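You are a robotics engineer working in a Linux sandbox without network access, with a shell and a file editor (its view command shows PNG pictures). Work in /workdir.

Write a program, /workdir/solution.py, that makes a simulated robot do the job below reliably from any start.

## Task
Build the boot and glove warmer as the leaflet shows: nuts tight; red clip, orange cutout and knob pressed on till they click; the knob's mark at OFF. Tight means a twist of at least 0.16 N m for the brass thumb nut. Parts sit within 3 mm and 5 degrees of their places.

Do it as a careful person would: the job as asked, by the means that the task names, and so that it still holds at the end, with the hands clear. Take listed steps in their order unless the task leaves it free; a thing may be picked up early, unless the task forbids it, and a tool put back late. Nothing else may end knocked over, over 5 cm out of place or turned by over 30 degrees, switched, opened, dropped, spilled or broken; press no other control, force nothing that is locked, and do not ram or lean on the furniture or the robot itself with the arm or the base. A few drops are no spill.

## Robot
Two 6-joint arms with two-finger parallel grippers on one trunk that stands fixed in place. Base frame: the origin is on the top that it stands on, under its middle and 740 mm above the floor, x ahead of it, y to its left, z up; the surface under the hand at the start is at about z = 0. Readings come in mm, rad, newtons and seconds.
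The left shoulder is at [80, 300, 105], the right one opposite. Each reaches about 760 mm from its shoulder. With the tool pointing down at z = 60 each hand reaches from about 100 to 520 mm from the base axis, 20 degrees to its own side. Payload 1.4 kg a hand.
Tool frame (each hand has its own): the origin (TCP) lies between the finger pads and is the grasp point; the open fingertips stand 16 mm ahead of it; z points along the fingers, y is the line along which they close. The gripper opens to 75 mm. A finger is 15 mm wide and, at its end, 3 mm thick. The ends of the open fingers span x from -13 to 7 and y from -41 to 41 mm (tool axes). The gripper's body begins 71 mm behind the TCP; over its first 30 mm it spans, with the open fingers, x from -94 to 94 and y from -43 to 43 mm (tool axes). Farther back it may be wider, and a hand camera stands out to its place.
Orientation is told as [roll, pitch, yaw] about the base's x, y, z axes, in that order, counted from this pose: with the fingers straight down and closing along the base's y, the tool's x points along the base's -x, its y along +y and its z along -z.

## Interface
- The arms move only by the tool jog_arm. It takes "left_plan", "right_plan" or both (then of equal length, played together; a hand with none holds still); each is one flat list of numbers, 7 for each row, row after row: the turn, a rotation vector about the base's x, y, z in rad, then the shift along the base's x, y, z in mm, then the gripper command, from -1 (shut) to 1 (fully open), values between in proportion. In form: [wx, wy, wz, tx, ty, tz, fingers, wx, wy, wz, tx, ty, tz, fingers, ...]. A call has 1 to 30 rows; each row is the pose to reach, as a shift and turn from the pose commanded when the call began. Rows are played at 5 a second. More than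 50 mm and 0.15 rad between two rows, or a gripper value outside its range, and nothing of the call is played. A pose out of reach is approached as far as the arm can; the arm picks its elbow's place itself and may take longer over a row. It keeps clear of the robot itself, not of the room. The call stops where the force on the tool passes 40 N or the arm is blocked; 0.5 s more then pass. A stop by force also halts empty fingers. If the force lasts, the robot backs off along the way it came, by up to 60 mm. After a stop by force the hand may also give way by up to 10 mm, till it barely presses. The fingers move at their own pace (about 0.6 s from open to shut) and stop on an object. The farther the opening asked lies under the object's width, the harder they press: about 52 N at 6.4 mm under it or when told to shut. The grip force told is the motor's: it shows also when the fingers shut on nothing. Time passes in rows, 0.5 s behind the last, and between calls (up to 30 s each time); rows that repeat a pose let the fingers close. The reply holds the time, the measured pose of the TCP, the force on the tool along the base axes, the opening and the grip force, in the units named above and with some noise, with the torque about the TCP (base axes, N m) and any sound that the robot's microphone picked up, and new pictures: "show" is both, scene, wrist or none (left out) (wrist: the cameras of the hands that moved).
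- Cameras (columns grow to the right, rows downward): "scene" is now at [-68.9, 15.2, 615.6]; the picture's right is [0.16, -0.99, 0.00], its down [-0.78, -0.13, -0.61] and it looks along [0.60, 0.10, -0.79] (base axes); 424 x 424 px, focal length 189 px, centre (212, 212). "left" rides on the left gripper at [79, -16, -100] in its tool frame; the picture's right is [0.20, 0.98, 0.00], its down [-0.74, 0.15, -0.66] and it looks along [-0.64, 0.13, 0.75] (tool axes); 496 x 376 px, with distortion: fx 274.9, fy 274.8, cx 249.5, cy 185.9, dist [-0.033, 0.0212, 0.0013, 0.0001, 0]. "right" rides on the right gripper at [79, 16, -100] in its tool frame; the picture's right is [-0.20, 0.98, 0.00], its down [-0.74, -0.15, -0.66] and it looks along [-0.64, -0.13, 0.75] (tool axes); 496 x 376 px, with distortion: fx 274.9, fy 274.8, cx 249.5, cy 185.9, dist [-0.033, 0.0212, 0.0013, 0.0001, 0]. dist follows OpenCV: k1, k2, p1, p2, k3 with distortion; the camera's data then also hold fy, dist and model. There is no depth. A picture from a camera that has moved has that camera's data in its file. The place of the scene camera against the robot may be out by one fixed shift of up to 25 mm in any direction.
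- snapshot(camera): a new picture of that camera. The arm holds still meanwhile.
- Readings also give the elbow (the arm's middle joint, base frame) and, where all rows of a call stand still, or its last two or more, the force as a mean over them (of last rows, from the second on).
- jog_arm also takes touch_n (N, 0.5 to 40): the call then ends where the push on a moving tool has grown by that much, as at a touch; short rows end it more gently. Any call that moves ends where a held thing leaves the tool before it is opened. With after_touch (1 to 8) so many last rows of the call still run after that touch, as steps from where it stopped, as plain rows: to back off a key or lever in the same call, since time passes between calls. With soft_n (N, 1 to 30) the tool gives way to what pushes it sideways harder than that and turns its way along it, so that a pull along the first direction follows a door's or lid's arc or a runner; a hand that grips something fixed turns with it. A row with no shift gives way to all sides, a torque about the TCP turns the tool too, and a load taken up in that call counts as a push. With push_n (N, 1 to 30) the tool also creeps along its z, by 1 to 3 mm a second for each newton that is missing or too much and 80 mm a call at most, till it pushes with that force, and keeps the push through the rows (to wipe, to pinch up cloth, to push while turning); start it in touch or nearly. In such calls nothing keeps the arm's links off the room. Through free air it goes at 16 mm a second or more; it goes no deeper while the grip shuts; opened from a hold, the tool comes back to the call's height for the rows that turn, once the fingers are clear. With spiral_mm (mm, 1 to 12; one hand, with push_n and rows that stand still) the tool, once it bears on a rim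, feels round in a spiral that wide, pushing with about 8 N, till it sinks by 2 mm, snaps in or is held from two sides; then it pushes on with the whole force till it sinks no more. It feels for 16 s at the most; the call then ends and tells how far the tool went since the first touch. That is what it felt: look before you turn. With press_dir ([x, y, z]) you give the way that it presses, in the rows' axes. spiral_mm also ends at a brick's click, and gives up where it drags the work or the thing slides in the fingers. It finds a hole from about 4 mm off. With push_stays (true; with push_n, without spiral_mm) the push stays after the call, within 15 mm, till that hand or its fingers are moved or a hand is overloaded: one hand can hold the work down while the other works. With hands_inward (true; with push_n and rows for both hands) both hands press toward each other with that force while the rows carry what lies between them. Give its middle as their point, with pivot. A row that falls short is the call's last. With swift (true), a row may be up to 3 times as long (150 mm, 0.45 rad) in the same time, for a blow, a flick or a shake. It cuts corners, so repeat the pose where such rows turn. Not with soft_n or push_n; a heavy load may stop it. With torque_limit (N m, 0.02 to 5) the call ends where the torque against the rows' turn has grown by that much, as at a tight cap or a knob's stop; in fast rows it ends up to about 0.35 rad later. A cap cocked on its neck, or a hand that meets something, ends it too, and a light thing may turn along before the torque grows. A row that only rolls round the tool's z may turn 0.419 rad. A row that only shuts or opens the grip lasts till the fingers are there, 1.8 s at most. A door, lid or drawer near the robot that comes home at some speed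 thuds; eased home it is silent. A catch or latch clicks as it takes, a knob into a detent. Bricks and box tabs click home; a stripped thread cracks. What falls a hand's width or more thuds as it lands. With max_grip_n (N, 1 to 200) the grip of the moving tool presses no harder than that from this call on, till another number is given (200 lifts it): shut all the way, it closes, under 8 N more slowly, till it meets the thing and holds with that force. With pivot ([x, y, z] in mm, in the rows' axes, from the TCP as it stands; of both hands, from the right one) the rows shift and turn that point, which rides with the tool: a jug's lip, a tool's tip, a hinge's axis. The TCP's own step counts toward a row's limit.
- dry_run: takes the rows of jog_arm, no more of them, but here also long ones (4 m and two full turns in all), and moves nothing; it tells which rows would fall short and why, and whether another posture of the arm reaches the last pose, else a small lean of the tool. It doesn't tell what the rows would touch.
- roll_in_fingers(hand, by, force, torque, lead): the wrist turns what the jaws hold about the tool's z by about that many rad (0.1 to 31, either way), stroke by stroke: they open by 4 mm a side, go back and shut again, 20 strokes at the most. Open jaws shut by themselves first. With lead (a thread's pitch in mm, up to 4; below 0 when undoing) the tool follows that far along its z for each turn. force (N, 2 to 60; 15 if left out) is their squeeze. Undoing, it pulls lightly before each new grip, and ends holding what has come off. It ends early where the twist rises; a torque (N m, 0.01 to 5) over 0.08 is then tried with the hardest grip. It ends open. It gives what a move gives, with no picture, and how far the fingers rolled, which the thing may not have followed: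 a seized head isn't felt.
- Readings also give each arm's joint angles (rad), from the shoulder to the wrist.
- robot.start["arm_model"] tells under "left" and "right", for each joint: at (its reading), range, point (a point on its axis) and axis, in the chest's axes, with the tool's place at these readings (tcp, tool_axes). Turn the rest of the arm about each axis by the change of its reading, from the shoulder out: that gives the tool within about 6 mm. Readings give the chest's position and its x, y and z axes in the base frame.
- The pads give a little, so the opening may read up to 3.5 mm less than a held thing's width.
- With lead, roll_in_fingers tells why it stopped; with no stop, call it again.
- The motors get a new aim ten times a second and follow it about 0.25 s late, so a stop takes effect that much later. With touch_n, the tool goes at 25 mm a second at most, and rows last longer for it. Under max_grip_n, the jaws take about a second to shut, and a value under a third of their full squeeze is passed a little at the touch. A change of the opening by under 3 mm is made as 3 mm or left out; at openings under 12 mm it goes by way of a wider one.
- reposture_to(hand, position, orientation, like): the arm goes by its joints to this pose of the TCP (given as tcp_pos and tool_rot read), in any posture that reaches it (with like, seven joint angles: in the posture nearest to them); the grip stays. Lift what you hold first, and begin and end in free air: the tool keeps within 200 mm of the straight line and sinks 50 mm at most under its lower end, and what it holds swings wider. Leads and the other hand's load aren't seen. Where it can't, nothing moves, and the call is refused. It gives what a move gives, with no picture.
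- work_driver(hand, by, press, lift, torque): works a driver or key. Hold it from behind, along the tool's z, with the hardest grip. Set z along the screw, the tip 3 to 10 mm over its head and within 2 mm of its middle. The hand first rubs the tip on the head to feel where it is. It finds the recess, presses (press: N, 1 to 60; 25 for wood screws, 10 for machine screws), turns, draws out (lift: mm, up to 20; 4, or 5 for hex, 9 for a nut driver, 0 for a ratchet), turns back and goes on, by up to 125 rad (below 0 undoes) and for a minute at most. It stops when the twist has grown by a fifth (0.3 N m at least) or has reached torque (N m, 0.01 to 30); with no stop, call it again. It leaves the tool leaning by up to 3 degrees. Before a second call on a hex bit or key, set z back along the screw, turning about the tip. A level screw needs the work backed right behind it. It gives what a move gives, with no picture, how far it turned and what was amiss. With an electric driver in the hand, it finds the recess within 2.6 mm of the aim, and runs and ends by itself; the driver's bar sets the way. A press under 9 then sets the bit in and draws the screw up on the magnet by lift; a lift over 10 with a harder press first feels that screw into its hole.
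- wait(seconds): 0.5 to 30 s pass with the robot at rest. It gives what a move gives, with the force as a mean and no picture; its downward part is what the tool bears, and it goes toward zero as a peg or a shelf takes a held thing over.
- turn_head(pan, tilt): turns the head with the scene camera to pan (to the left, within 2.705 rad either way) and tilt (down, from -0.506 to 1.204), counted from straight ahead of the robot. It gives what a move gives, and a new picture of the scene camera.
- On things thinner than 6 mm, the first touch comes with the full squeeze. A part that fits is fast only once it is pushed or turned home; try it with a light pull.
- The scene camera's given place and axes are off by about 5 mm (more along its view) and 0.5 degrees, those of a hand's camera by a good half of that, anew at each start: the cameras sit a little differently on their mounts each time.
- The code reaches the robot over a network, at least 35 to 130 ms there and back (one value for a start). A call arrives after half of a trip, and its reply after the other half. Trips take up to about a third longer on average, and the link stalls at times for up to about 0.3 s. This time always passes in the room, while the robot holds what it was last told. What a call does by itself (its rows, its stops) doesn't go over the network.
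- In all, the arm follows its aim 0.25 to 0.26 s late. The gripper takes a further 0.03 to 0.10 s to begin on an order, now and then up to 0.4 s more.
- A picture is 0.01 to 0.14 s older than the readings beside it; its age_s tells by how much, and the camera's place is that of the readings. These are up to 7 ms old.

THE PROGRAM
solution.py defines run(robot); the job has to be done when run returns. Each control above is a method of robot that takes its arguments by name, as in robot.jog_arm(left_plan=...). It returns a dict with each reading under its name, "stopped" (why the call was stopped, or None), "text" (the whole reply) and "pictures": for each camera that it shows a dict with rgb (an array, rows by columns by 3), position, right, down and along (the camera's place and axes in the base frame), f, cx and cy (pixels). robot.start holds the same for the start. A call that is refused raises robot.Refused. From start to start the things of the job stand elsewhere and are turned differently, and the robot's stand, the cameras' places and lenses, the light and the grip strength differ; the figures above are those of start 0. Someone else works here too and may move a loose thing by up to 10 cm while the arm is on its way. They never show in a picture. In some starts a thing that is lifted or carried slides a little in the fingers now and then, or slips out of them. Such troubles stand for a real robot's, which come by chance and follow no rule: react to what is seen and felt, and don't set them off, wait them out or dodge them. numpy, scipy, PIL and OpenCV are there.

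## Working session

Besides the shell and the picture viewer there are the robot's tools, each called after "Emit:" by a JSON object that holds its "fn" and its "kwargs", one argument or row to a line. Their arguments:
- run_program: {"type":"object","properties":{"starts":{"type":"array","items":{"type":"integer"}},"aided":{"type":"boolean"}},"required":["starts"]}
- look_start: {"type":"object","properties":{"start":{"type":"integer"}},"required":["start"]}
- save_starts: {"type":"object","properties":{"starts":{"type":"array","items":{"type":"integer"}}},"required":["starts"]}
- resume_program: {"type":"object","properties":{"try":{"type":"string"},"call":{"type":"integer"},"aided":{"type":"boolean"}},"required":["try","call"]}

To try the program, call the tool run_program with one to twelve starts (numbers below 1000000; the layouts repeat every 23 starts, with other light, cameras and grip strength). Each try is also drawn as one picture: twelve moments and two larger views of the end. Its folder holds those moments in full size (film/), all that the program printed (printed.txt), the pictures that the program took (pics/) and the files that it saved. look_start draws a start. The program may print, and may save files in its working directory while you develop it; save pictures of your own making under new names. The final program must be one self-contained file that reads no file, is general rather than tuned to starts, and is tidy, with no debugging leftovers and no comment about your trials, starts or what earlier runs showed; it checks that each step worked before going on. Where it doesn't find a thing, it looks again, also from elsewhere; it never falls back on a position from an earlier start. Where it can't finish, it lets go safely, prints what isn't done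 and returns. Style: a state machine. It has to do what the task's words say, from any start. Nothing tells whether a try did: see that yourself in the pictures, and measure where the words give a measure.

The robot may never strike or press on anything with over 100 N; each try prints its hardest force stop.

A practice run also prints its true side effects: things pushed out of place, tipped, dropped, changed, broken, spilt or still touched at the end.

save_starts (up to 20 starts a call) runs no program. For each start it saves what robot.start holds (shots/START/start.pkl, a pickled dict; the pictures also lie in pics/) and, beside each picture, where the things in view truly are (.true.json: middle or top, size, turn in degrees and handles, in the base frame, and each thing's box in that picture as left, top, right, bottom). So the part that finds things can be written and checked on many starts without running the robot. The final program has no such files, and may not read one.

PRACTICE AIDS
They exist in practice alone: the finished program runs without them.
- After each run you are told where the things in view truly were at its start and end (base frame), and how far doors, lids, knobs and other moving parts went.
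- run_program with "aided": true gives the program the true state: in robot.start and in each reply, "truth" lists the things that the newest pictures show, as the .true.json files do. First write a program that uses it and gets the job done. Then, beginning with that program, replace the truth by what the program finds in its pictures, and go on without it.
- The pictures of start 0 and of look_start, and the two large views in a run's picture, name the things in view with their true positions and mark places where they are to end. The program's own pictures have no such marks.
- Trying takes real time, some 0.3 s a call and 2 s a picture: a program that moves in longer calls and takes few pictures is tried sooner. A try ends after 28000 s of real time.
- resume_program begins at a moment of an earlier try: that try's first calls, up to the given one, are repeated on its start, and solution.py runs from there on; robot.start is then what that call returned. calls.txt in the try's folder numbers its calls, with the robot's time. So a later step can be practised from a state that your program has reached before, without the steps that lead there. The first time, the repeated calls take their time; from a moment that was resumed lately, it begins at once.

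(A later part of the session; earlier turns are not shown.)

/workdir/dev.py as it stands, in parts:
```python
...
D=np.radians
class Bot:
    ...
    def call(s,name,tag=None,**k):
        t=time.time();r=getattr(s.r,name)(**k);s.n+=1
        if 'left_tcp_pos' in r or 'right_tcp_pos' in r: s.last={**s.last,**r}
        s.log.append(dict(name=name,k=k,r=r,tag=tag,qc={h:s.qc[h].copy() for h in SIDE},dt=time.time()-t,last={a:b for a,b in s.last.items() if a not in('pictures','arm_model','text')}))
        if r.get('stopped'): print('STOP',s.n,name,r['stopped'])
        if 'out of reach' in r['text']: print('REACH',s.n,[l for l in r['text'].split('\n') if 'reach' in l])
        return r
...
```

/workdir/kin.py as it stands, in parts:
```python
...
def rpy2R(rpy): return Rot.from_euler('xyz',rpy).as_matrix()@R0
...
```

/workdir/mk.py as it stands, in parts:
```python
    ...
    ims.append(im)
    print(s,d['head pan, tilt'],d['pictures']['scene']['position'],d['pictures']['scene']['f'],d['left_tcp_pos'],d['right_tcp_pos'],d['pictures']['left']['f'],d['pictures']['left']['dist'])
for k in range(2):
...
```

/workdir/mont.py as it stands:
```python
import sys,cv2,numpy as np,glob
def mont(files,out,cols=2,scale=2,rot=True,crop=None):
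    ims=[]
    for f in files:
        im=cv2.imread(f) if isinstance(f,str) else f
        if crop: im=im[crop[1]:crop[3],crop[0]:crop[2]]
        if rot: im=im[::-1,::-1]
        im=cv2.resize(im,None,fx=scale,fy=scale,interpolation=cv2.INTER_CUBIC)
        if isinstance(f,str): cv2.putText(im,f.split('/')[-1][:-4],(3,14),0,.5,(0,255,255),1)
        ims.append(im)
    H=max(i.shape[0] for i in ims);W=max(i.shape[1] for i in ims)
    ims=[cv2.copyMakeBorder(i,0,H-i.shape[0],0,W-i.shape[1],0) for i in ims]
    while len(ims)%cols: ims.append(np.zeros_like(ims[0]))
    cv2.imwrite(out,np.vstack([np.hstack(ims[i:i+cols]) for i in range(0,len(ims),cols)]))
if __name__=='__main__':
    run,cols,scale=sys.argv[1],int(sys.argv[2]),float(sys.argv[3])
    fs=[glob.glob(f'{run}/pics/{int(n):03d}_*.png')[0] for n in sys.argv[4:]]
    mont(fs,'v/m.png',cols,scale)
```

View /workdir/v/m.png

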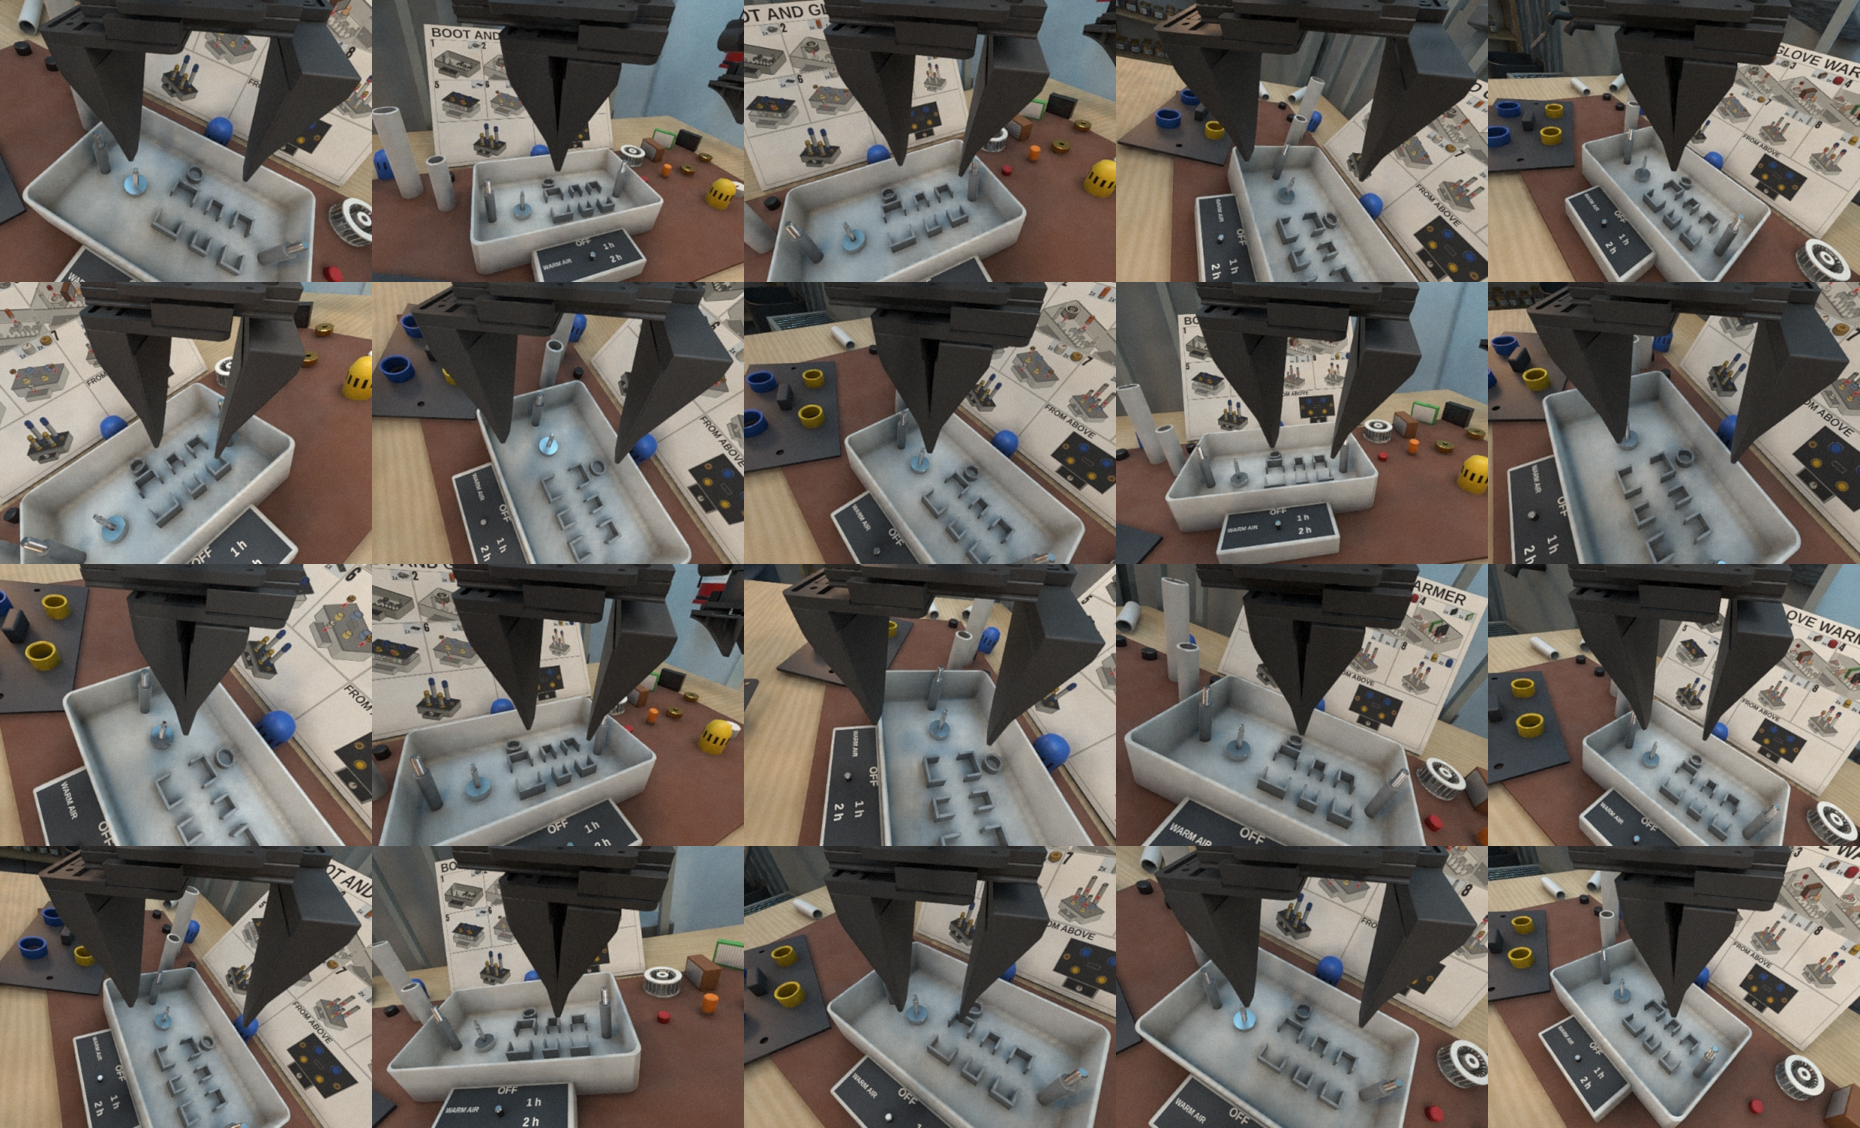

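```bash
cd /workdir; cat > sfm.py <<'E'
"""Offline bundle adjustment of hand-camera pictures (development only)."""
import pickle,numpy as np,cv2,sys
from scipy.optimize import least_squares
from scipy.sparse import lil_matrix
from dev import *
K=np.array([[274.9,0,249.5],[0,274.8,185.9],[0,0,1]]);DIST=np.array([-0.033,0.0212,0.0013,0.0001,0])
def load(run,tag='cal'):
    s,l=pickle.load(open(f'runs/{run}/log.pkl','rb'));V=[]
    for e in l:
        if e['tag']==tag:
            h,p=next(iter(e['r']['pictures'].items()))
            R=np.array([p['right'],p['down'],p['along']]).T;u,_,vt=np.linalg.svd(R)
            V.append(dict(h=h,rgb=p['rgb'],R=u@vt,p=np.array(p['position']),e=e,w=e['last'][h+'_gripper_width']))
    return V
def masks(V):
    M={}
    for key in set((v['h'],round(v['w']/10)) for v in V):
        g=np.array([v['rgb'].max(2) for v in V if (v['h'],round(v['w']/10))==key])
        m=(np.percentile(g,90,axis=0)<115).astype(np.uint8);M[key]=cv2.dilate(m,np.ones((13,13)))
    return M
def run_sfm(V):
    M=masks(V);sift=cv2.SIFT_create(contrastThreshold=.015)
    for v in V:
        g=cv2.resize(cv2.cvtColor(v['rgb'],cv2.COLOR_RGB2GRAY),None,fx=2,fy=2,interpolation=cv2.INTER_CUBIC)
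        m=cv2.resize(1-M[(v['h'],round(v['w']/10))],None,fx=2,fy=2,interpolation=0)
        kp,d=sift.detectAndCompute(g,m);o=np.argsort([-k.response for k in kp])[:1200]
        v['uv']=np.array([kp[i].pt for i in o])/2-.25-.125;v['d']=d[o]
        v['n']=cv2.undistortPoints(v['uv'][:,None],K,DIST)[:,0]
    bf=cv2.BFMatcher();par={}
    def find(a):
        while par.setdefault(a,a)!=a: par[a]=par[par[a]];a=par[a]
        return a
    for i in range(len(V)):
        for j in range(i):
            if V[i]['R'][:,2]@V[j]['R'][:,2]<.8: continue
            m=[a for a,b in bf.knnMatch(V[i]['d'],V[j]['d'],k=2) if a.distance<.7*b.distance]
            if len(m)<20: continue
            a=np.array([x.queryIdx for x in m]);b=np.array([x.trainIdx for x in m])
            E,inl=cv2.findEssentialMat(V[i]['n'][a],V[j]['n'][b],np.eye(3),cv2.RANSAC,.999,.8/275)
            if inl is None or inl.sum()<18: continue
            for x,y in zip(a[inl[:,0]>0],b[inl[:,0]>0]): par[find((i,x))]=find((j,y))
    T={}
    for k in list(par): T.setdefault(find(k),[]).append(k)
    T=[t for t in T.values() if len(t)>=3 and len(set(i for i,_ in t))==len(t)]
    X=[];obs=[]
    for t in T:
        A=np.zeros((3,3));b=np.zeros(3);ds=[]
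        for i,k in t:
            d=V[i]['R']@np.r_[V[i]['n'][k],1];d/=np.linalg.norm(d);P=np.eye(3)-np.outer(d,d);A+=P;b+=P@V[i]['p'];ds.append(d)
        if np.min(np.array(ds)@np.array(ds).T)>np.cos(D(12)): continue
        x=np.linalg.solve(A,b)
        if np.linalg.norm(x-[350,100,0])>700 or x[2]<-80: continue
        if min((x-V[i]['p'])@V[i]['R'][:,2] for i,k in t)<80: continue
        obs+=[(i,len(X),*V[i]['n'][k]) for i,k in t];X.append(x)
    X=np.array(X);obs=np.array(obs);ci=obs[:,0].astype(int);pi=obs[:,1].astype(int);n=len(V)
    print(len(X),'points',len(obs),'obs',np.bincount(ci,minlength=n))
    Rs=np.array([v['R'] for v in V]);Ps=np.array([v['p'] for v in V]);R0s=Rs.copy();P0s=Ps.copy()
    import scipy.sparse as sp,scipy.sparse.linalg as sl
    for it in range(25):
        d=X[pi]-Ps[ci];c=np.einsum('nji,nj->ni',Rs[ci],d);r=(c[:,:2]/c[:,2:]-obs[:,2:])*275
        Jc=np.zeros((len(c),2,3));Jc[:,0,0]=Jc[:,1,1]=1/c[:,2];Jc[:,:,2]=-c[:,:2]/c[:,2:]**2;Jc*=275
        JX=Jc@Rs[ci].transpose(0,2,1);Jw=np.cross(JX,d[:,None,:])
        sc=max(.4,8*.7**it);w=1/np.sqrt(1+(r**2).sum(1)/sc**2)/.4
        Jall=np.concatenate([Jw,-JX,JX],2)*w[:,None,None]
        cols=np.concatenate([ci[:,None]*6+np.arange(6),6*n+pi[:,None]*3+np.arange(3)],1)
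        J=sp.csr_matrix((Jall.ravel(),(np.repeat(np.arange(2*len(c)),9),np.repeat(cols,2,0).ravel())),shape=(2*len(c),6*n+X.size))
        pr=np.r_[np.tile([1/.1]*3+[1/20]*3,n),np.full(X.size,1e-2)]**2
        e0=np.r_[np.c_[Rot.from_matrix(Rs@R0s.transpose(0,2,1)).as_rotvec(),Ps-P0s].ravel(),np.zeros(X.size)]
        dx=sl.spsolve((J.T@J+sp.diags(pr)).tocsc(),-J.T@(r*w[:,None]).ravel()-pr*e0)
        dc=dx[:6*n].reshape(n,6);Rs=Rot.from_rotvec(dc[:,:3]).as_matrix()@Rs;Ps=Ps+dc[:,3:];X=X+dx[6*n:].reshape(-1,3)
    print('median err',np.median(np.linalg.norm(r,axis=1)))
    return Rs,Ps,X,np.bincount(ci,minlength=n)
if __name__=='__main__':
    V=load(sys.argv[1]);out=run_sfm(V);pickle.dump(out,open(f'runs/{sys.argv[1]}/sfm.pkl','wb'))
    for v,R,p,c in list(zip(V,out[0],out[1],out[3]))[:25]:
        print(c,np.degrees(Rot.from_matrix(R@v['R'].T).as_rotvec()),p-v['p'],np.delete(v['e']['last']['left_joint angles'],2))
E
time python3 sfm.py 005_start5
```

```text
1726 points 12880 obs [165 254 210 210 286 243 171 261 212 176 143 211  82 249 330 251 216 225 177 283 200 158 260  94 245 270 252 200 256 187 176 268  86 190 255 211 168 220 269 158 205 218
  98 178 257 233 290  89 194 234 295 211 280 220 261 253 162 236 260 228]
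median err 0.2158928286858525
165 [ 0.74 -0.12  0.04] [-0.89 -0.32 -2.44] [0.13 0.17 1.55 1.41 1.37 0.37]
254 [-0.12 -0.14  0.43] [4.03 1.11 4.15] [ 0.19 -0.48  1.88  1.43  1.46 -0.32]
210 [-0.55 -0.13  0.27] [ 0.29  0.03 -0.45] [ 0.57 -0.04  1.62  1.41  1.67 -0.05]
210 [-0.58  0.1   0.28] [-0.16 -0.22  3.2 ] [ 0.59 -0.3   1.83  1.36  1.88  1.49]
286 [-0.75 -0.    0.38] [-0.32  0.07  2.89] [ 0.73 -0.23  1.75  1.42  1.83  1.3 ]
243 [-0.75 -0.37 -0.07] [-3.07 -0.57 -2.1 ] [ 0.69  0.15  1.63  1.38  1.82 -0.15]
171 [ 0.94  0.05 -0.07] [-0.27  0.13 -2.36] [ 0.02 -0.02  1.68  1.44  1.3   0.9 ]
261 [ 0.42 -0.09  0.39] [ 1.09  0.76 -0.58] [ 0.2  -0.09  1.68  1.44  1.52  0.83]
212 [-1.01  0.05  0.35] [ 0.26 -0.57  3.07] [ 0.84 -0.38  1.91  1.39  1.84  0.46]
176 [ 0.47 -0.06 -0.03] [-3.89 -0.61 -2.35] [0.28 0.16 1.6  1.32 1.55 1.12]
143 [ 0.92  0.07 -0.04] [-2.71 -0.04 -2.68] [-0.02  0.13  1.7   1.31  1.32  0.79]
211 [-0.43 -0.04  0.4 ] [0.65 0.63 1.67] [ 0.43 -0.26  1.91  1.22  1.52 -0.23]
82 [ 0.09 -0.05  0.06] [-2.42  0.25  0.87] [ 0.27 -0.14  1.9   1.26  1.61  1.42]
249 [ 0.11 -0.01  0.19] [-1.45  0.92  1.62] [ 0.27 -0.25  2.    1.05  1.48  0.4 ]
330 [-0.04 -0.12  0.32] [2.35 0.76 1.76] [ 0.29 -0.36  1.82  1.38  1.58  0.69]
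251 [ 0.35 -0.04  0.28] [ 0.41  0.14 -0.07] [ 0.3  -0.2   1.71  1.39  1.54  1.19]
216 [-0.81 -0.24  0.29] [-2.61  0.79 -0.4 ] [0.81 0.01 1.74 1.35 1.9  0.6 ]
225 [ 0.45 -0.51 -0.05] [-1.12 -0.21 -2.08] [0.27 0.1  1.63 1.46 1.58 0.71]
177 [ 0.67 -0.16  0.04] [-1.21 -0.14 -3.16] [0.18 0.22 1.48 1.47 1.37 0.46]
283 [0.05 0.06 0.3 ] [-0.27  0.69 -0.56] [0.48 0.02 1.54 1.45 1.52 1.03]
200 [-1.01 -0.03  0.29] [ 1.37 -0.02  4.72] [ 0.65 -0.61  2.1   1.31  1.77 -0.02]
158 [-0.72 -0.26 -0.02] [-2.07 -1.95 -2.38] [ 0.57  0.15  1.61  1.35  1.75 -0.92]
260 [-0.33 -0.04 -0.03] [-0.42 -0.78 -0.11] [ 0.45 -0.03  1.76  1.26  1.52 -0.74]
94 [ 0.79 -0.43 -0.07] [ 0.85  0.43 -2.1 ] [ 0.01  0.15  1.65  1.45  1.36 -0.3 ]
245 [-0.15 -0.13  0.18] [-0.48 -0.55  1.15] [ 0.47 -0.13  1.72  1.43  1.76  1.21]
real	1m16.330s
user	1m25.936s
sys	0m2.659s
```

```bash
cd /workdir; cat > errfit.py <<'E'
from sfm import *
run='005_start5';V=load(run);Rs,Ps,X,cnt=pickle.load(open(f'runs/{run}/sfm.pkl','rb'))
h='left';Q=[];SG=[];prev=None;ER=[]
for v in V:
    L=v['e']['last'];q,_=ik(h,np.array(L[h+'_tcp_pos']),rpy2R(L[h+'_tool_rot']),np.delete(L[h+'_joint angles'],2))
    v['q']=q;t,R=fk(h,q);v['Rc']=R.T@v['R'];v['pc']=R.T@(v['p']-t)
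    SG.append(np.zeros(6) if prev is None else np.sign(q-prev));prev=q;ER.append(v['e']['qc'][h]-q)
Rc=Rot.from_matrix([v['Rc'] for v in V]).mean().as_matrix();pc=np.mean([v['pc'] for v in V],0)
print('mount',pc,np.std([v['pc'] for v in V],0),np.round(Rc,4).tolist(),np.degrees(Rot.from_matrix([v['Rc']@Rc.T for v in V]).as_rotvec().std(0)))
def grav(h,q):
    t,R,ps,ax=fk(h,q,True)
    cs=[(1,(ps[1]+ps[2])/2,1.47),(2,(ps[2]+ps[3])/2,.98),(3,(ps[3]+ps[4])/2,.47),(4,ps[5],.4),(5,t+R@[-25,0,-85],.75)]
    tau=np.zeros(6)
    for k,c,m in cs:
        for j in range(k+1): tau[j]+=ax[j]@np.cross((c-ps[j])/1000,[0,0,-9.81*m])
    return tau
G=np.array([grav(h,v['q']) for v in V]);print('tau',G.mean(0),G.std(0))
def res(x,use,raw=False):
    g=x[:7];off=x[7:13]*use[0];cm=x[13:19];k=x[19:25]*use[1];bl=x[25:31]*use[2];sc=x[31:37]*use[3];bg=x[37:43]*use[4];out=[]
    Rg=rv(g[:3]*.01)
    for v,R,p,s,tau in list(zip(V,Rs,Ps,SG,G))[1:]:
        t,Rt=fk(h,v['q']+.01*(off+k*tau+bl*s+sc*(v['q']-QREF)+bg*np.tanh(tau/.1)))
        Rm=Rt@Rc@rv(cm[:3]*.01);pm=t+Rt@(pc+cm[3:])
        out.append(np.r_[np.degrees(Rot.from_matrix(Rg@R@Rm.T).as_rotvec())*4,Rg@(p-[345,205,0])*(1+g[6]*.01)+[345,205,0]+g[3:6]-pm])
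    if raw: return np.array(out)
    return np.r_[np.ravel(out),x*.05]
for use in [(0,0,0,0,0),(1,0,0,0,0),(1,1,0,0,0),(1,0,1,0,0),(1,1,1,0,0),(1,1,1,1,1)]:
    r=least_squares(res,np.zeros(43),args=(use,),max_nfev=6);x=r.x;o=res(x,use,True)
    print(use,'rms deg',o[:,:3].std(0)/4,'mm',o[:,3:].std(0));print('  gauge',x[:7],'off',x[7:13],'cam',x[13:19],'\n  k',x[19:25],'bl',x[25:31],'sc',x[31:37],'bg',x[37:43])
E
time python3 errfit.py
```

```text
mount [  78.82  -16.42 -100.41] [0.21 0.21 0.14] [[0.2037, -0.7384, -0.6428], [0.979, 0.1537, 0.1336], [0.0002, -0.6566, 0.7543]] [0.04 0.04 0.04]
tau [ 0.    4.45  5.25  0.11  0.02 -0.  ] [0.   1.54 0.17 0.21 0.15 0.02]
(0, 0, 0, 0, 0) rms deg [0.4  0.16 0.18] mm [1.15 0.9  1.61]
  gauge [-0.18 -0.39  1.69  2.15  1.26 -1.05 -0.87] off [ 0. -0.  0. -0.  0. -0.] cam [-0.87  1.33 -1.51 -2.14 -0.21  3.94] 
  k [0. 0. 0. 0. 0. 0.] bl [0. 0. 0. 0. 0. 0.] sc [0. 0. 0. 0. 0. 0.] bg [0. 0. 0. 0. 0. 0.]
(1, 0, 0, 0, 0) rms deg [0.11 0.1  0.15] mm [0.35 0.41 0.41]
  gauge [-0.83 -3.19  0.73 13.26 -4.71 -2.28  1.71] off [ 1.02 -0.01  0.59 -3.87  0.46  0.78] cam [-0.53  0.87 -0.84  1.37  0.17 -1.52] 
  k [0. 0. 0. 0. 0. 0.] bl [0. 0. 0. 0. 0. 0.] sc [0. 0. 0. 0. 0. 0.] bg [0. 0. 0. 0. 0. 0.]
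(1, 1, 0, 0, 0) rms deg [0.08 0.07 0.15] mm [0.31 0.37 0.36]
  gauge [-0.43 -2.34  0.42 11.47 -4.73 -9.45  2.02] off [ 1.32  0.01  1.83 -4.91  0.53  0.75] cam [-0.35  0.91 -0.84  1.93  0.13 -0.25] 
  k [0.   0.09 0.01 1.21 1.63 3.27] bl [0. 0. 0. 0. 0. 0.] sc [0. 0. 0. 0. 0. 0.] bg [0. 0. 0. 0. 0. 0.]
(1, 0, 1, 0, 0) rms deg [0.08 0.07 0.06] mm [0.25 0.32 0.37]
  gauge [-0.86 -2.87  1.05 13.15 -4.02 -2.3   1.6 ] off [ 0.64  0.36  0.25 -3.61  0.28  0.74] cam [-0.55  0.89 -0.85  1.35  0.21 -1.42] 
  k [ 0. -0.  0.  0.  0. -0.] bl [-0.25 -0.02 -0.01 -0.1  -0.13 -0.08] sc [0. 0. 0. 0. 0. 0.] bg [0. 0. 0. 0. 0. 0.]
(1, 1, 1, 0, 0) rms deg [0.06 0.06 0.06] mm [0.21 0.3  0.33]
  gauge [-0.56 -2.17  1.07 11.82 -3.32 -8.14  1.85] off [ 0.62  0.29  1.83 -4.56  0.32  0.74] cam [-0.4   0.9  -0.85  1.79  0.17 -0.65] 
  k [ 0.    0.08 -0.07  1.    1.4   1.41] bl [-0.24 -0.03 -0.01 -0.05 -0.12 -0.07] sc [0. 0. 0. 0. 0. 0.] bg [0. 0. 0. 0. 0. 0.]
(1, 1, 1, 1, 1) rms deg [0.06 0.05 0.06] mm [0.22 0.29 0.33]
  gauge [-0.57 -2.15  1.09 11.83 -3.3  -8.35  1.87] off [ 0.61  0.06  0.94 -4.59  0.31  0.73] cam [-0.41  0.91 -0.85  1.8   0.17 -0.71] 
  k [ 0.    0.12 -0.07  0.62  1.59  0.35] bl [-0.24 -0.03 -0.01 -0.04 -0.12 -0.07] sc [-0.03 -0.28  0.02  0.17 -0.1   0.  ] bg [-0.    0.07  0.94  0.12 -0.06  0.1 ]
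real	0m16.169s
user	0m19.004s
sys	0m0.108s
```

```bash
cd /workdir; cat > ortho.py <<'E'
from sfm import *
def gauge(Rs,Ps,X,g,c=np.array([345,205,0.])):
    Rg=rv(np.array(g[:3])*.01);f=lambda p:(p-c)@Rg.T*(1+g[6]*.01)+c+g[3:6]
    return Rg@Rs,f(Ps),f(X)
def proj(v,P):
    c=(P-v['p'])@v['R'];x=c[...,:2]/c[...,2:];r2=(x**2).sum(-1,keepdims=True)
    xd=x*(1-.033*r2+.0212*r2**2)+np.stack([2*.0013*x[...,0]*x[...,1]+.0001*(r2[...,0]+2*x[...,0]**2),.0013*(r2[...,0]+2*x[...,1]**2)+2*.0001*x[...,0]*x[...,1]],-1)
    return xd*[274.9,274.8]+[249.5,185.9],c[...,2]
def mosaic(V,M,P):
    ims=[]
    for v in V:
        uv,z=proj(v,P);uv=uv.astype(np.float32)
        im=cv2.remap(v['rgb'],uv[...,0],uv[...,1],cv2.INTER_CUBIC).astype(np.float32)
        ok=cv2.remap(1-M[(v['h'],round(v['w']/10))],uv[...,0],uv[...,1],cv2.INTER_NEAREST)*(z>0)
        w=ok/np.maximum(z,50)**3;ims.append((im*w[...,None],w))
    return (sum(a for a,b in ims)/(sum(b for a,b in ims)[...,None]+1e-12)).clip(0,255).astype(np.uint8)
def plane(V,M,z,x0,x1,y0,y1,s=4,c=(345,205),tick=20):
    xs=np.arange(x1,x0,-1/s);ys=np.arange(y1,y0,-1/s);Y,Xg=np.meshgrid(ys,xs)
    im=mosaic(V,M,np.stack([Xg+c[0],Y+c[1],Xg*0+z],-1))[:,:,::-1].copy()
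    for y in range(int(np.ceil(y0/tick))*tick,y1,tick):
        u=int(round((y1-y)*s));cv2.putText(im,str(y),(u-10,12),0,.4,(0,0,255),1)
        for x in range(int(np.ceil(x0/tick))*tick,x1,tick): im[max(0,int(round((x1-x)*s))-1):int(round((x1-x)*s))+2,max(u-1,0):u+2]=(0,0,255)
    for x in range(int(np.ceil(x0/tick))*tick,x1,tick): cv2.putText(im,str(x),(0,int((x1-x)*s)+4),0,.4,(0,0,255),1)
    cv2.putText(im,f'z={z}',(40,30),0,.6,(0,255,255),1)
    return im
if __name__=='__main__':
    run='005_start5';V=load(run);Rs,Ps,X,cnt=pickle.load(open(f'runs/{run}/sfm.pkl','rb'));M=masks(V)
    Rs,Ps,X=gauge(Rs,Ps,X,np.array([-0.56,-2.17,1.07,11.82,-3.32,-8.14,1.85]))
    for v,R,p in zip(V,Rs,Ps): v['R']=R;v['p']=p
    Y=X-[345,205,0];s=(np.abs(Y[:,0])<75)&(np.abs(Y[:,1])<125)
    print(np.histogram(Y[s,2],np.arange(-20,100,2)))
    s=(Y[:,0]<-85)&(Y[:,0]>-130)&(np.abs(Y[:,1])<55);print(np.percentile(Y[s,2],[10,30,50,70,90]))
    s=(Y[:,0]>200)&(np.abs(Y[:,1])<200)&(Y[:,2]>20);A=np.c_[np.ones(s.sum()),Y[s,1:]];w=np.ones(s.sum())
    for i in range(20): c=np.linalg.lstsq(A*w[:,None],Y[s,0]*w,rcond=None)[0];w=1/np.sqrt(1+(A@c-Y[s,0])**2)
    print('leaflet',c*[1,1000,1000])
    cv2.imwrite('v/m.png',np.vstack([np.hstack([plane(V,M,z,-140,95,-140,140,3) for z in zz]) for zz in [(8,22),(30,62)]]))
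E
python3 ortho.py
```

```text
(array([ 0,  0,  1,  0,  0,  1,  1,  1,  2,  0,  2,  5,  9, 28, 18, 25, 15, 11, 16, 19, 22, 10,  6,  2,  1,  1,  2,  0,  2,  0,  0,  1,  1,  0,  0,  1,  1,  0,  2,  7,
        1,  1,  1,  2,  1,  0,  0,  1,  3,  0,  0,  0,  0,  1,  0,  0,  1,  0,  0]), array([-20, -18, -16, -14, -12, -10,  -8,  -6,  -4,  -2,   0,   2,   4,   6,   8,  10,  12,  14,  16,  18,  20,  22,  24,  26,  28,  30,  32,  34,  36,  38,  40,  42,
        44,  46,  48,  50,  52,  54,  56,  58,  60,  62,  64,  66,  68,  70,  72,  74,  76,  78,  80,  82,  84,  86,  88,  90,  92,  94,  96,  98]))
[30.7  30.94 31.04 31.14 31.45]
leaflet [177.15   7.82 599.96]
```

View /workdir/v/m.png

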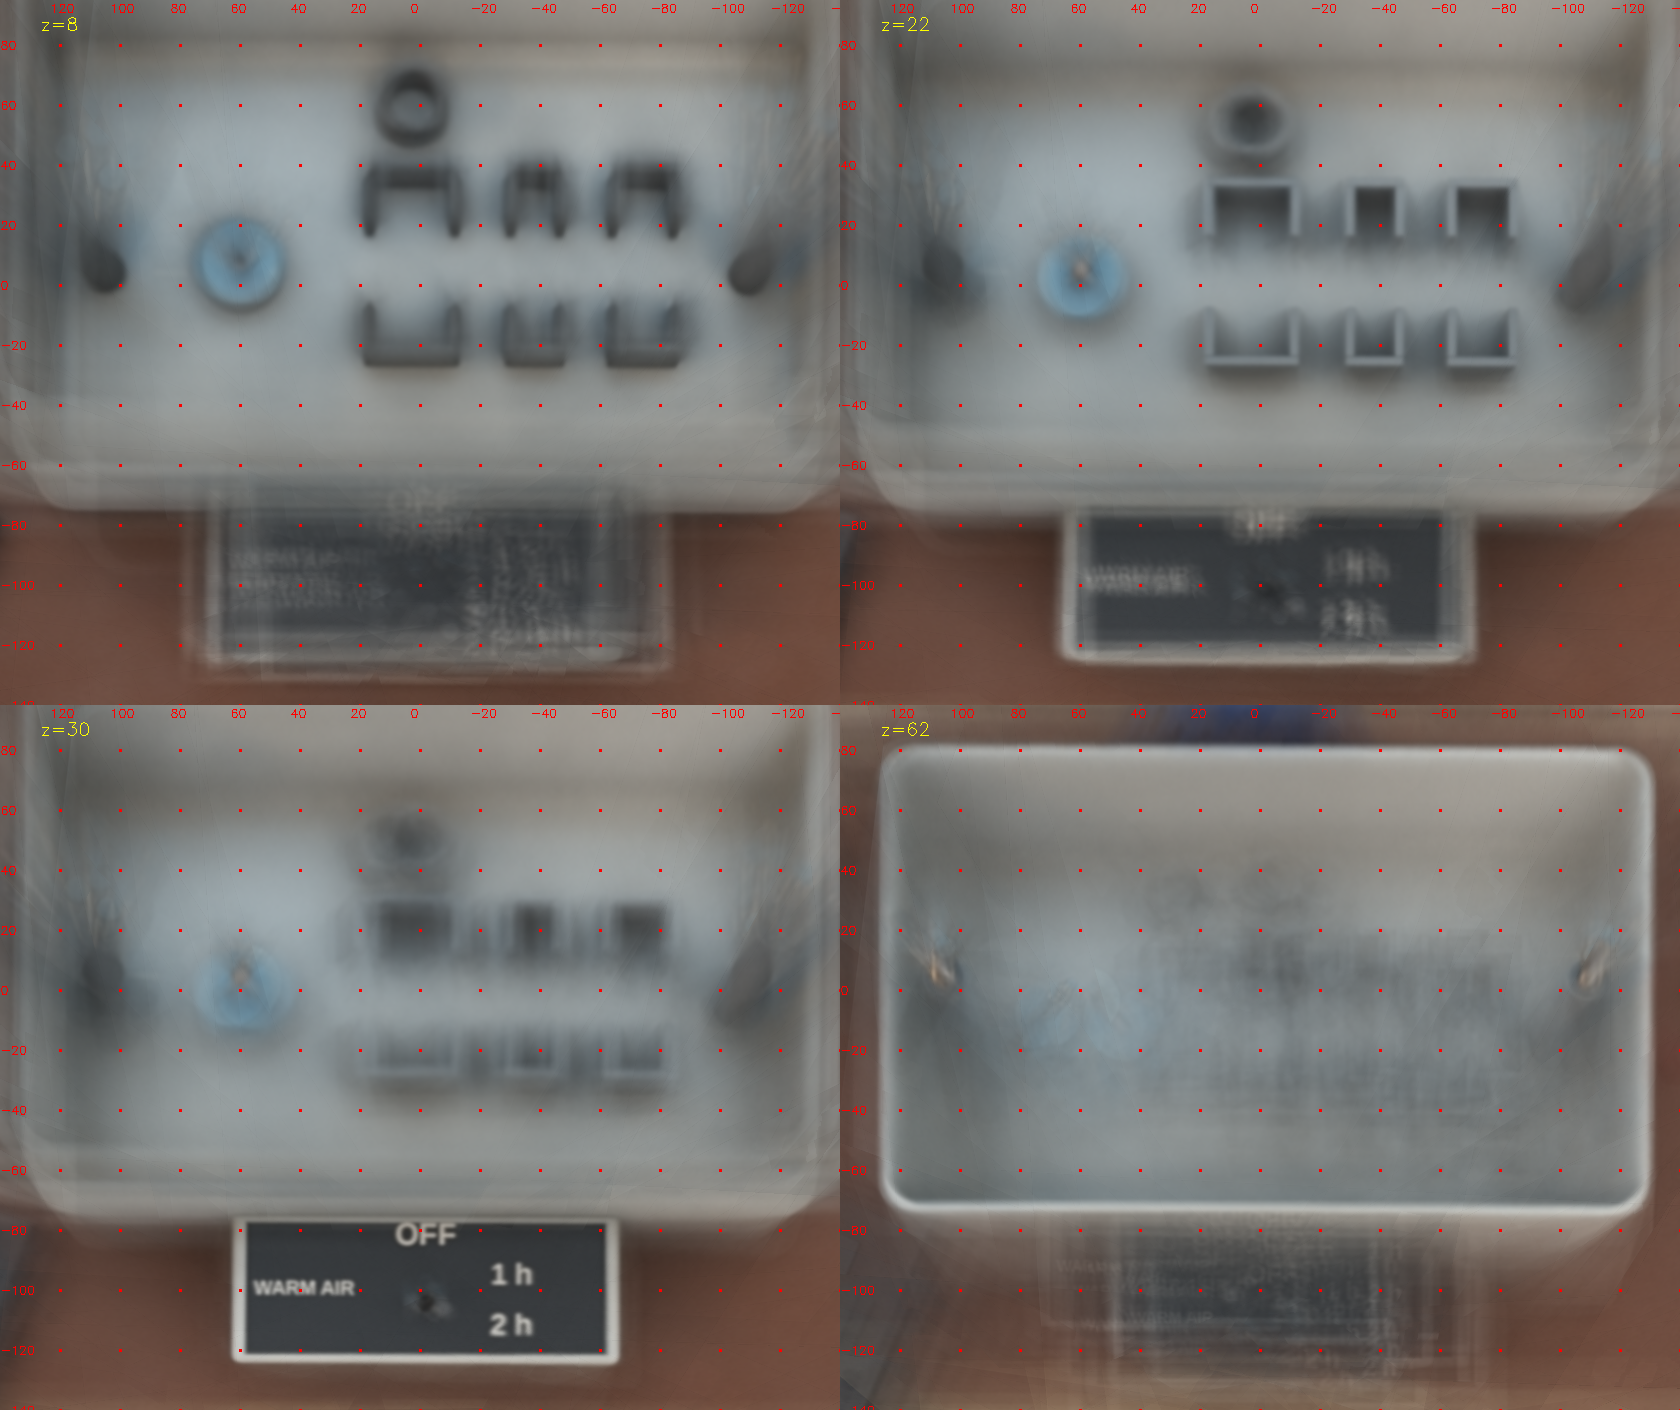

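```bash
cd /workdir; cat > geo.py <<'E'
import numpy as np,cv2
from scipy.spatial.transform import Rotation as Rot
def unit(v): return v/np.maximum(np.linalg.norm(v,axis=-1,keepdims=True),1e-9)
def prim_edges(kind,a,eye,n0=None,gap=3.):
    """samples of one primitive; a: box lo,hi or tube x,y,z0,z1,ro,ri"""
    n0=a if n0 is None else n0;P=[];T=[]
    if kind=='b':
        for k in range(3):
            L=n0[3+k]-n0[k]
            if L<3.5: continue
            n=max(1,int((L-2)/gap));t=(1+(L-2)*(np.arange(n)+.5)/n)/L
            i,j=(k+1)%3,(k+2)%3
            for u in (a[i],a[3+i]):
                for v in (a[j],a[3+j]):
                    p=np.zeros((n,3));p[:,i]=u;p[:,j]=v;p[:,k]=a[k]+t*(a[3+k]-a[k]);P.append(p);T.append(np.tile(np.eye(3)[k],(n,1)))
    elif kind=='t':
        for k in (4,5):
            if n0[k]<=0: continue
            n=max(12,int(2*np.pi*n0[k]/gap));t=np.arange(n)*2*np.pi/n
            for z in a[2:4]:
                P.append(np.c_[a[0]+a[k]*np.cos(t),a[1]+a[k]*np.sin(t),np.full(n,z)]);T.append(np.c_[-np.sin(t),np.cos(t),0*t])
        d=eye[:2]-a[:2];L=n0[3]-n0[2];n=max(1,int(L/gap*1.5));t=(np.arange(n)+.5)/n
        for s in(-1,1):
            b=np.arctan2(d[1],d[0])+s*np.arccos(min(1,a[4]/np.linalg.norm(d)))
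            P.append(np.c_[np.full(n,a[0]+a[4]*np.cos(b)),np.full(n,a[1]+a[4]*np.sin(b)),a[2]+t*(a[3]-a[2])]);T.append(np.tile([0,0,1.],(n,1)))
    elif kind=='s':
        d=eye-a[:3];L=np.linalg.norm(d);d=d/L;u=unit(np.cross(d,[0.01,0,1]));v=np.cross(d,u);t=np.arange(40)*np.pi/20
        c=a[:3]+d*a[3]**2/L;r=a[3]*np.sqrt(1-(a[3]/L)**2)
        P.append(c+r*(np.outer(np.cos(t),u)+np.outer(np.sin(t),v)));T.append(np.outer(-np.sin(t),u)+np.outer(np.cos(t),v))
    return np.vstack(P),np.vstack(T)
def blocked(prims,P,eye,e=.08):
    d=eye-P;d=np.where(np.abs(d)<1e-9,1e-9,d);hit=np.zeros(len(P),bool)
    for kind,a in prims:
        if kind=='b':
            t0=(a[:3]+e-P)/d;t1=(a[3:]-e-P)/d
            hit|=np.maximum(np.minimum(t0,t1).max(1),0)<np.minimum(np.maximum(t0,t1).min(1),1)
        elif kind=='t':
            o=P[:,:2]-a[:2];A=(d[:,:2]**2).sum(1);B=(o*d[:,:2]).sum(1)/A
            def span(r):
                s=np.sqrt(np.maximum(B*B-((o*o).sum(1)-r*r)/A,0));return -B-s,-B+s
            z0=(a[2]+e-P[:,2])/d[:,2];z1=(a[3]-e-P[:,2])/d[:,2];s0,s1=span(a[4]-e)
            t0=np.maximum(np.maximum(np.minimum(z0,z1),s0),0);t1=np.minimum(np.maximum(z0,z1),s1);h=t0<t1
            if a[5]>0: i0,i1=span(a[5]+e);h&=(t0<i0)|(t1>i1)
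            hit|=h
        elif kind=='s':
            o=P-a[:3];t=np.clip(-(o*d).sum(1)/(d*d).sum(1),0,1);hit|=np.linalg.norm(o+d*t[:,None],axis=1)<a[3]-e
    return hit
def inside(prims,P):
    h=np.zeros(P.shape[:-1],bool)
    for kind,a in prims:
        if kind=='b': h|=((P>a[:3])&(P<a[3:])).all(-1)
        elif kind=='t': r=np.linalg.norm(P[...,:2]-a[:2],axis=-1);h|=(r<a[4])&(r>=a[5])&(P[...,2]>a[2])&(P[...,2]<a[3])
        elif kind=='s': h|=np.linalg.norm(P-a[:3],axis=-1)<a[3]
    return h
def gradients(rgb,s=.6):
    f=cv2.GaussianBlur(rgb.astype(np.float32),(0,0),s)
    return cv2.Scharr(f,-1,1,0,scale=1/32),cv2.Scharr(f,-1,0,1,scale=1/32)
def search(G,uv,n,R):
    s=np.arange(-R,R+.01,.25 if R<3 else .5);q=(uv[:,None]+n[:,None]*s[:,None]).astype(np.float32)
    g=sum(cv2.remap(a,q[...,0],q[...,1],cv2.INTER_CUBIC)*n[:,k,None,None] for k,a in enumerate(G))
    g=np.sqrt((g*g).mean(-1));pk=np.zeros_like(g);pk[:,1:-1]=g[:,1:-1]*((g[:,1:-1]>g[:,:-2])&(g[:,1:-1]>=g[:,2:]))
    i=np.argmax(np.sqrt(pk)*np.exp(-.5*(s/R*1.3)**2),1).clip(1,len(s)-2);k=np.arange(len(g))
    a,b,c=g[k,i-1],g[k,i],g[k,i+1]
    return s[i]+(s[1]-s[0])*np.clip(.5*(a-c)/np.minimum(a-2*b+c,-1e-6),-.5,.5),pk[k,i]
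E
cat > fitgeo.py <<'E'
from ortho import *
from geo import *
def samples(v,M,prims,nom,pose=None,occ=()):
    R,p=pose if pose is not None else (np.eye(3),np.zeros(3))
    eye=(v['p']-p)@R;out=[]
    for i,((k,a),(_,n0)) in enumerate(zip(prims,nom)):
        P,T=prim_edges(k,a,eye,n0,2.5 if np.ptp(n0)<200 else 6)
        J=np.stack([(prim_edges(k,a+np.eye(len(a))[j]*.01,eye,n0,2.5 if np.ptp(n0)<200 else 6)[0]-P)*100 for j in range(len(a))],-1)
        if k!='b': J=np.pad(J,((0,0),(0,0),(0,6-J.shape[2])))
        out.append((P,T,J,np.full(len(P),i)))
    P,T,J,I=[np.concatenate(x) for x in zip(*out)]
    u=unit(np.cross(T,[.001,.002,1]));u=np.where((np.abs(T[:,2])>.99)[:,None],[1.,0,0],u);w=np.cross(T,u)
    cnt=sum(inside(prims,P+.6*(a*u+b*w)).astype(int) for a in(-1,1) for b in(-1,1))
    boxy=np.array([prims[i][0]=='b' for i in I])
    ok=~blocked(list(prims)+list(occ),P,eye)&((cnt%2==1)|~boxy)
    W=P@R.T+p;uv,z=proj(v,W);ok&=(z>30)&(uv[:,0]>4)&(uv[:,0]<491)&(uv[:,1]>4)&(uv[:,1]<371)
    m=M[(v['h'],round(v['w']/10))];ok[ok]&=m[uv[ok,1].astype(int),uv[ok,0].astype(int)]==0
    W,T,J,I,uv=W[ok],T[ok]@R.T,R@J[ok],I[ok],uv[ok]
    if not ok.any(): return None
    A=np.stack([(proj(v,W+np.eye(3)[k]*.01)[0]-uv)*100 for k in range(3)],-1)
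    t=unit(np.einsum('nij,nj->ni',A,T));n=np.c_[-t[:,1],t[:,0]]
    return W,uv,n,np.einsum('ni,nij->nj',n,A),J,I
def fit(V,M,prims,pose,sched,free_cam=False,free=True,occ=(),show=True):
    nom=[(k,a.copy()) for k,a in prims];prims=[(k,a.copy()) for k,a in prims]
    for v in V:
        if 'G' not in v: v['G']=gradients(v['rgb'])
    for R,mode in sched:
        n=len(prims)*6 if mode=='p' else 7;H=np.zeros((n,n));g=np.zeros(n);rs=[]
        for v in V:
            s=samples(v,M,prims,nom,pose,occ)
            if s is None: continue
            W,uv,nn,A,J,I=s;d,st=search(v['G'],uv,nn,R);w=np.minimum(st/8,1)**2/(1+(d/(R*.3))**2);rs.append(d[w>.1])
            if mode=='p':
                Jf=np.zeros((len(d),len(prims),6));Jf[np.arange(len(d)),I]=np.einsum('ni,nij->nj',A,J);Jf=Jf.reshape(len(d),-1)
            else:
                c=W-pose[1];Jf=np.c_[np.cross(c,A)*.01,A,(A*c).sum(1)*.01]
            if mode=='c':
                x=np.linalg.solve(Jf[:,:6].T@(Jf[:,:6]*w[:,None])+np.eye(6)*.3,Jf[:,:6].T@(w*d));Rg=rv(-x[:3]*.01)
                v['R']=Rg@v['R'];v['p']=Rg@(v['p']-pose[1])+pose[1]-x[3:];continue
            H+=Jf.T@(Jf*w[:,None]);g+=Jf.T@(w*d)
        if mode=='p':
            x=np.linalg.solve(H+np.eye(n)*3,g).reshape(-1,6);sd=np.diag(np.linalg.inv(H+np.eye(n)*.1)).reshape(-1,6)**.5
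            prims=[(k,a+x[i,:len(a)]) for i,(k,a) in enumerate(prims)]
        elif mode=='g':
            x=np.linalg.solve(H,g);Rg=rv(-x[:3]*.01)
            for v in V: v['R']=Rg@v['R'];v['p']=Rg@(v['p']-pose[1])*(1-x[6]*.01)+pose[1]-x[3:6]
        elif mode=='o':
            k=[2,3,4];x=np.zeros(7);x[k]=np.linalg.solve(H[np.ix_(k,k)]+np.eye(3)*5,g[k]);pose=(rv(x[:3]*.01)@pose[0],pose[1]+x[3:6])
        if show: print(mode,R,np.median(np.abs(np.concatenate(rs))).round(3),x if mode in'go' else '')
    if any(m=='p' for _,m in sched):
        for i,(k,a) in enumerate(prims): print(k,' '.join(f'{x:7.2f}'+('?' if s>.25 else ' ') for x,s in zip(a,sd[i])))
    return prims,pose
def overlay(v,M,prims,pose,sc=2,occ=()):
    im=cv2.resize(v['rgb'][:,:,::-1],None,fx=sc,fy=sc,interpolation=cv2.INTER_CUBIC);s=samples(v,M,prims,prims,pose,occ)
    if s is not None:
        for u in s[1]: cv2.circle(im,tuple(int(x) for x in ((u+.5)*sc-.5)*16),12,(0,0,255),-1,cv2.LINE_AA,4)
    return im
def B(*a): return ('b',np.array([a[0],a[2],a[4],a[1],a[3],a[5]],float))
def T(x,y,z0,z1,ro,ri=0): return ('t',np.array([x,y,z0,z1,ro,ri],float))
def S(x,y,z,r): return ('s',np.array([x,y,z,r],float))
E
cat > t1.py <<'E'
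from fitgeo import *
from mont import mont
run='005_start5';V=load(run);Rs,Ps,X,cnt=pickle.load(open(f'runs/{run}/sfm.pkl','rb'));M=masks(V)
Rs,Ps,X=gauge(Rs,Ps,X,np.array([-0.56,-2.17,1.07,11.82,-3.32,-8.14,1.85]))
Rs,Ps,X=gauge(Rs,Ps,X,np.array([0,0,.3,-4.5,1.8,4,1.3]))
for v,R,p in zip(V,Rs,Ps): v['R']=R;v['p']=p
pose=(np.eye(3),np.array([345,205,0.]))
big=[B(76,80,-118,118,6,66),B(-80,-76,-118,118,6,66),B(-68,68,126,130,6,66),B(-68,68,-130,-126,6,66),B(-130,-80,-65,65,6,36)]
fit(V,M,big,pose,[(5,'g'),(4,'g'),(3,'g'),(2,'g')])
big2,_=fit(V,M,big,pose,[(4,'p'),(3,'p'),(2,'p'),(2,'p')])
pickle.dump([(v['R'],v['p']) for v in V],open('cams5.pkl','wb'))
mont([overlay(V[i],M,big2,pose) for i in(0,8,10,17)],'v/m.png',2,1)
E
python3 t1.py
```

```text
g 5 1.142 [ 0.02  0.17  0.01  0.56 -0.19 -1.37  0.65]
g 4 0.872 [-0.07  0.09 -0.02  0.37 -0.08 -0.93  0.38]
g 3 0.673 [-0.02  0.1  -0.02  0.13 -0.04 -0.5   0.14]
g 2 0.552 [ 0.01  0.17 -0.01 -0.02 -0.02 -0.33  0.05]
p 4 0.677 
p 3 0.411 
p 2 0.343 
p 2 0.323 
b   78.31? -118.82?    4.02?   78.68?  119.01?   66.01?
b  -79.70  -121.95    10.49   -76.42   120.85    66.53 
b  -69.18   126.55     6.61    68.72   129.99    65.55 
b  -68.98  -130.01     5.76    68.30  -126.46    65.54 
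b -130.09   -64.80     8.66   -79.87    64.71    35.70 
```

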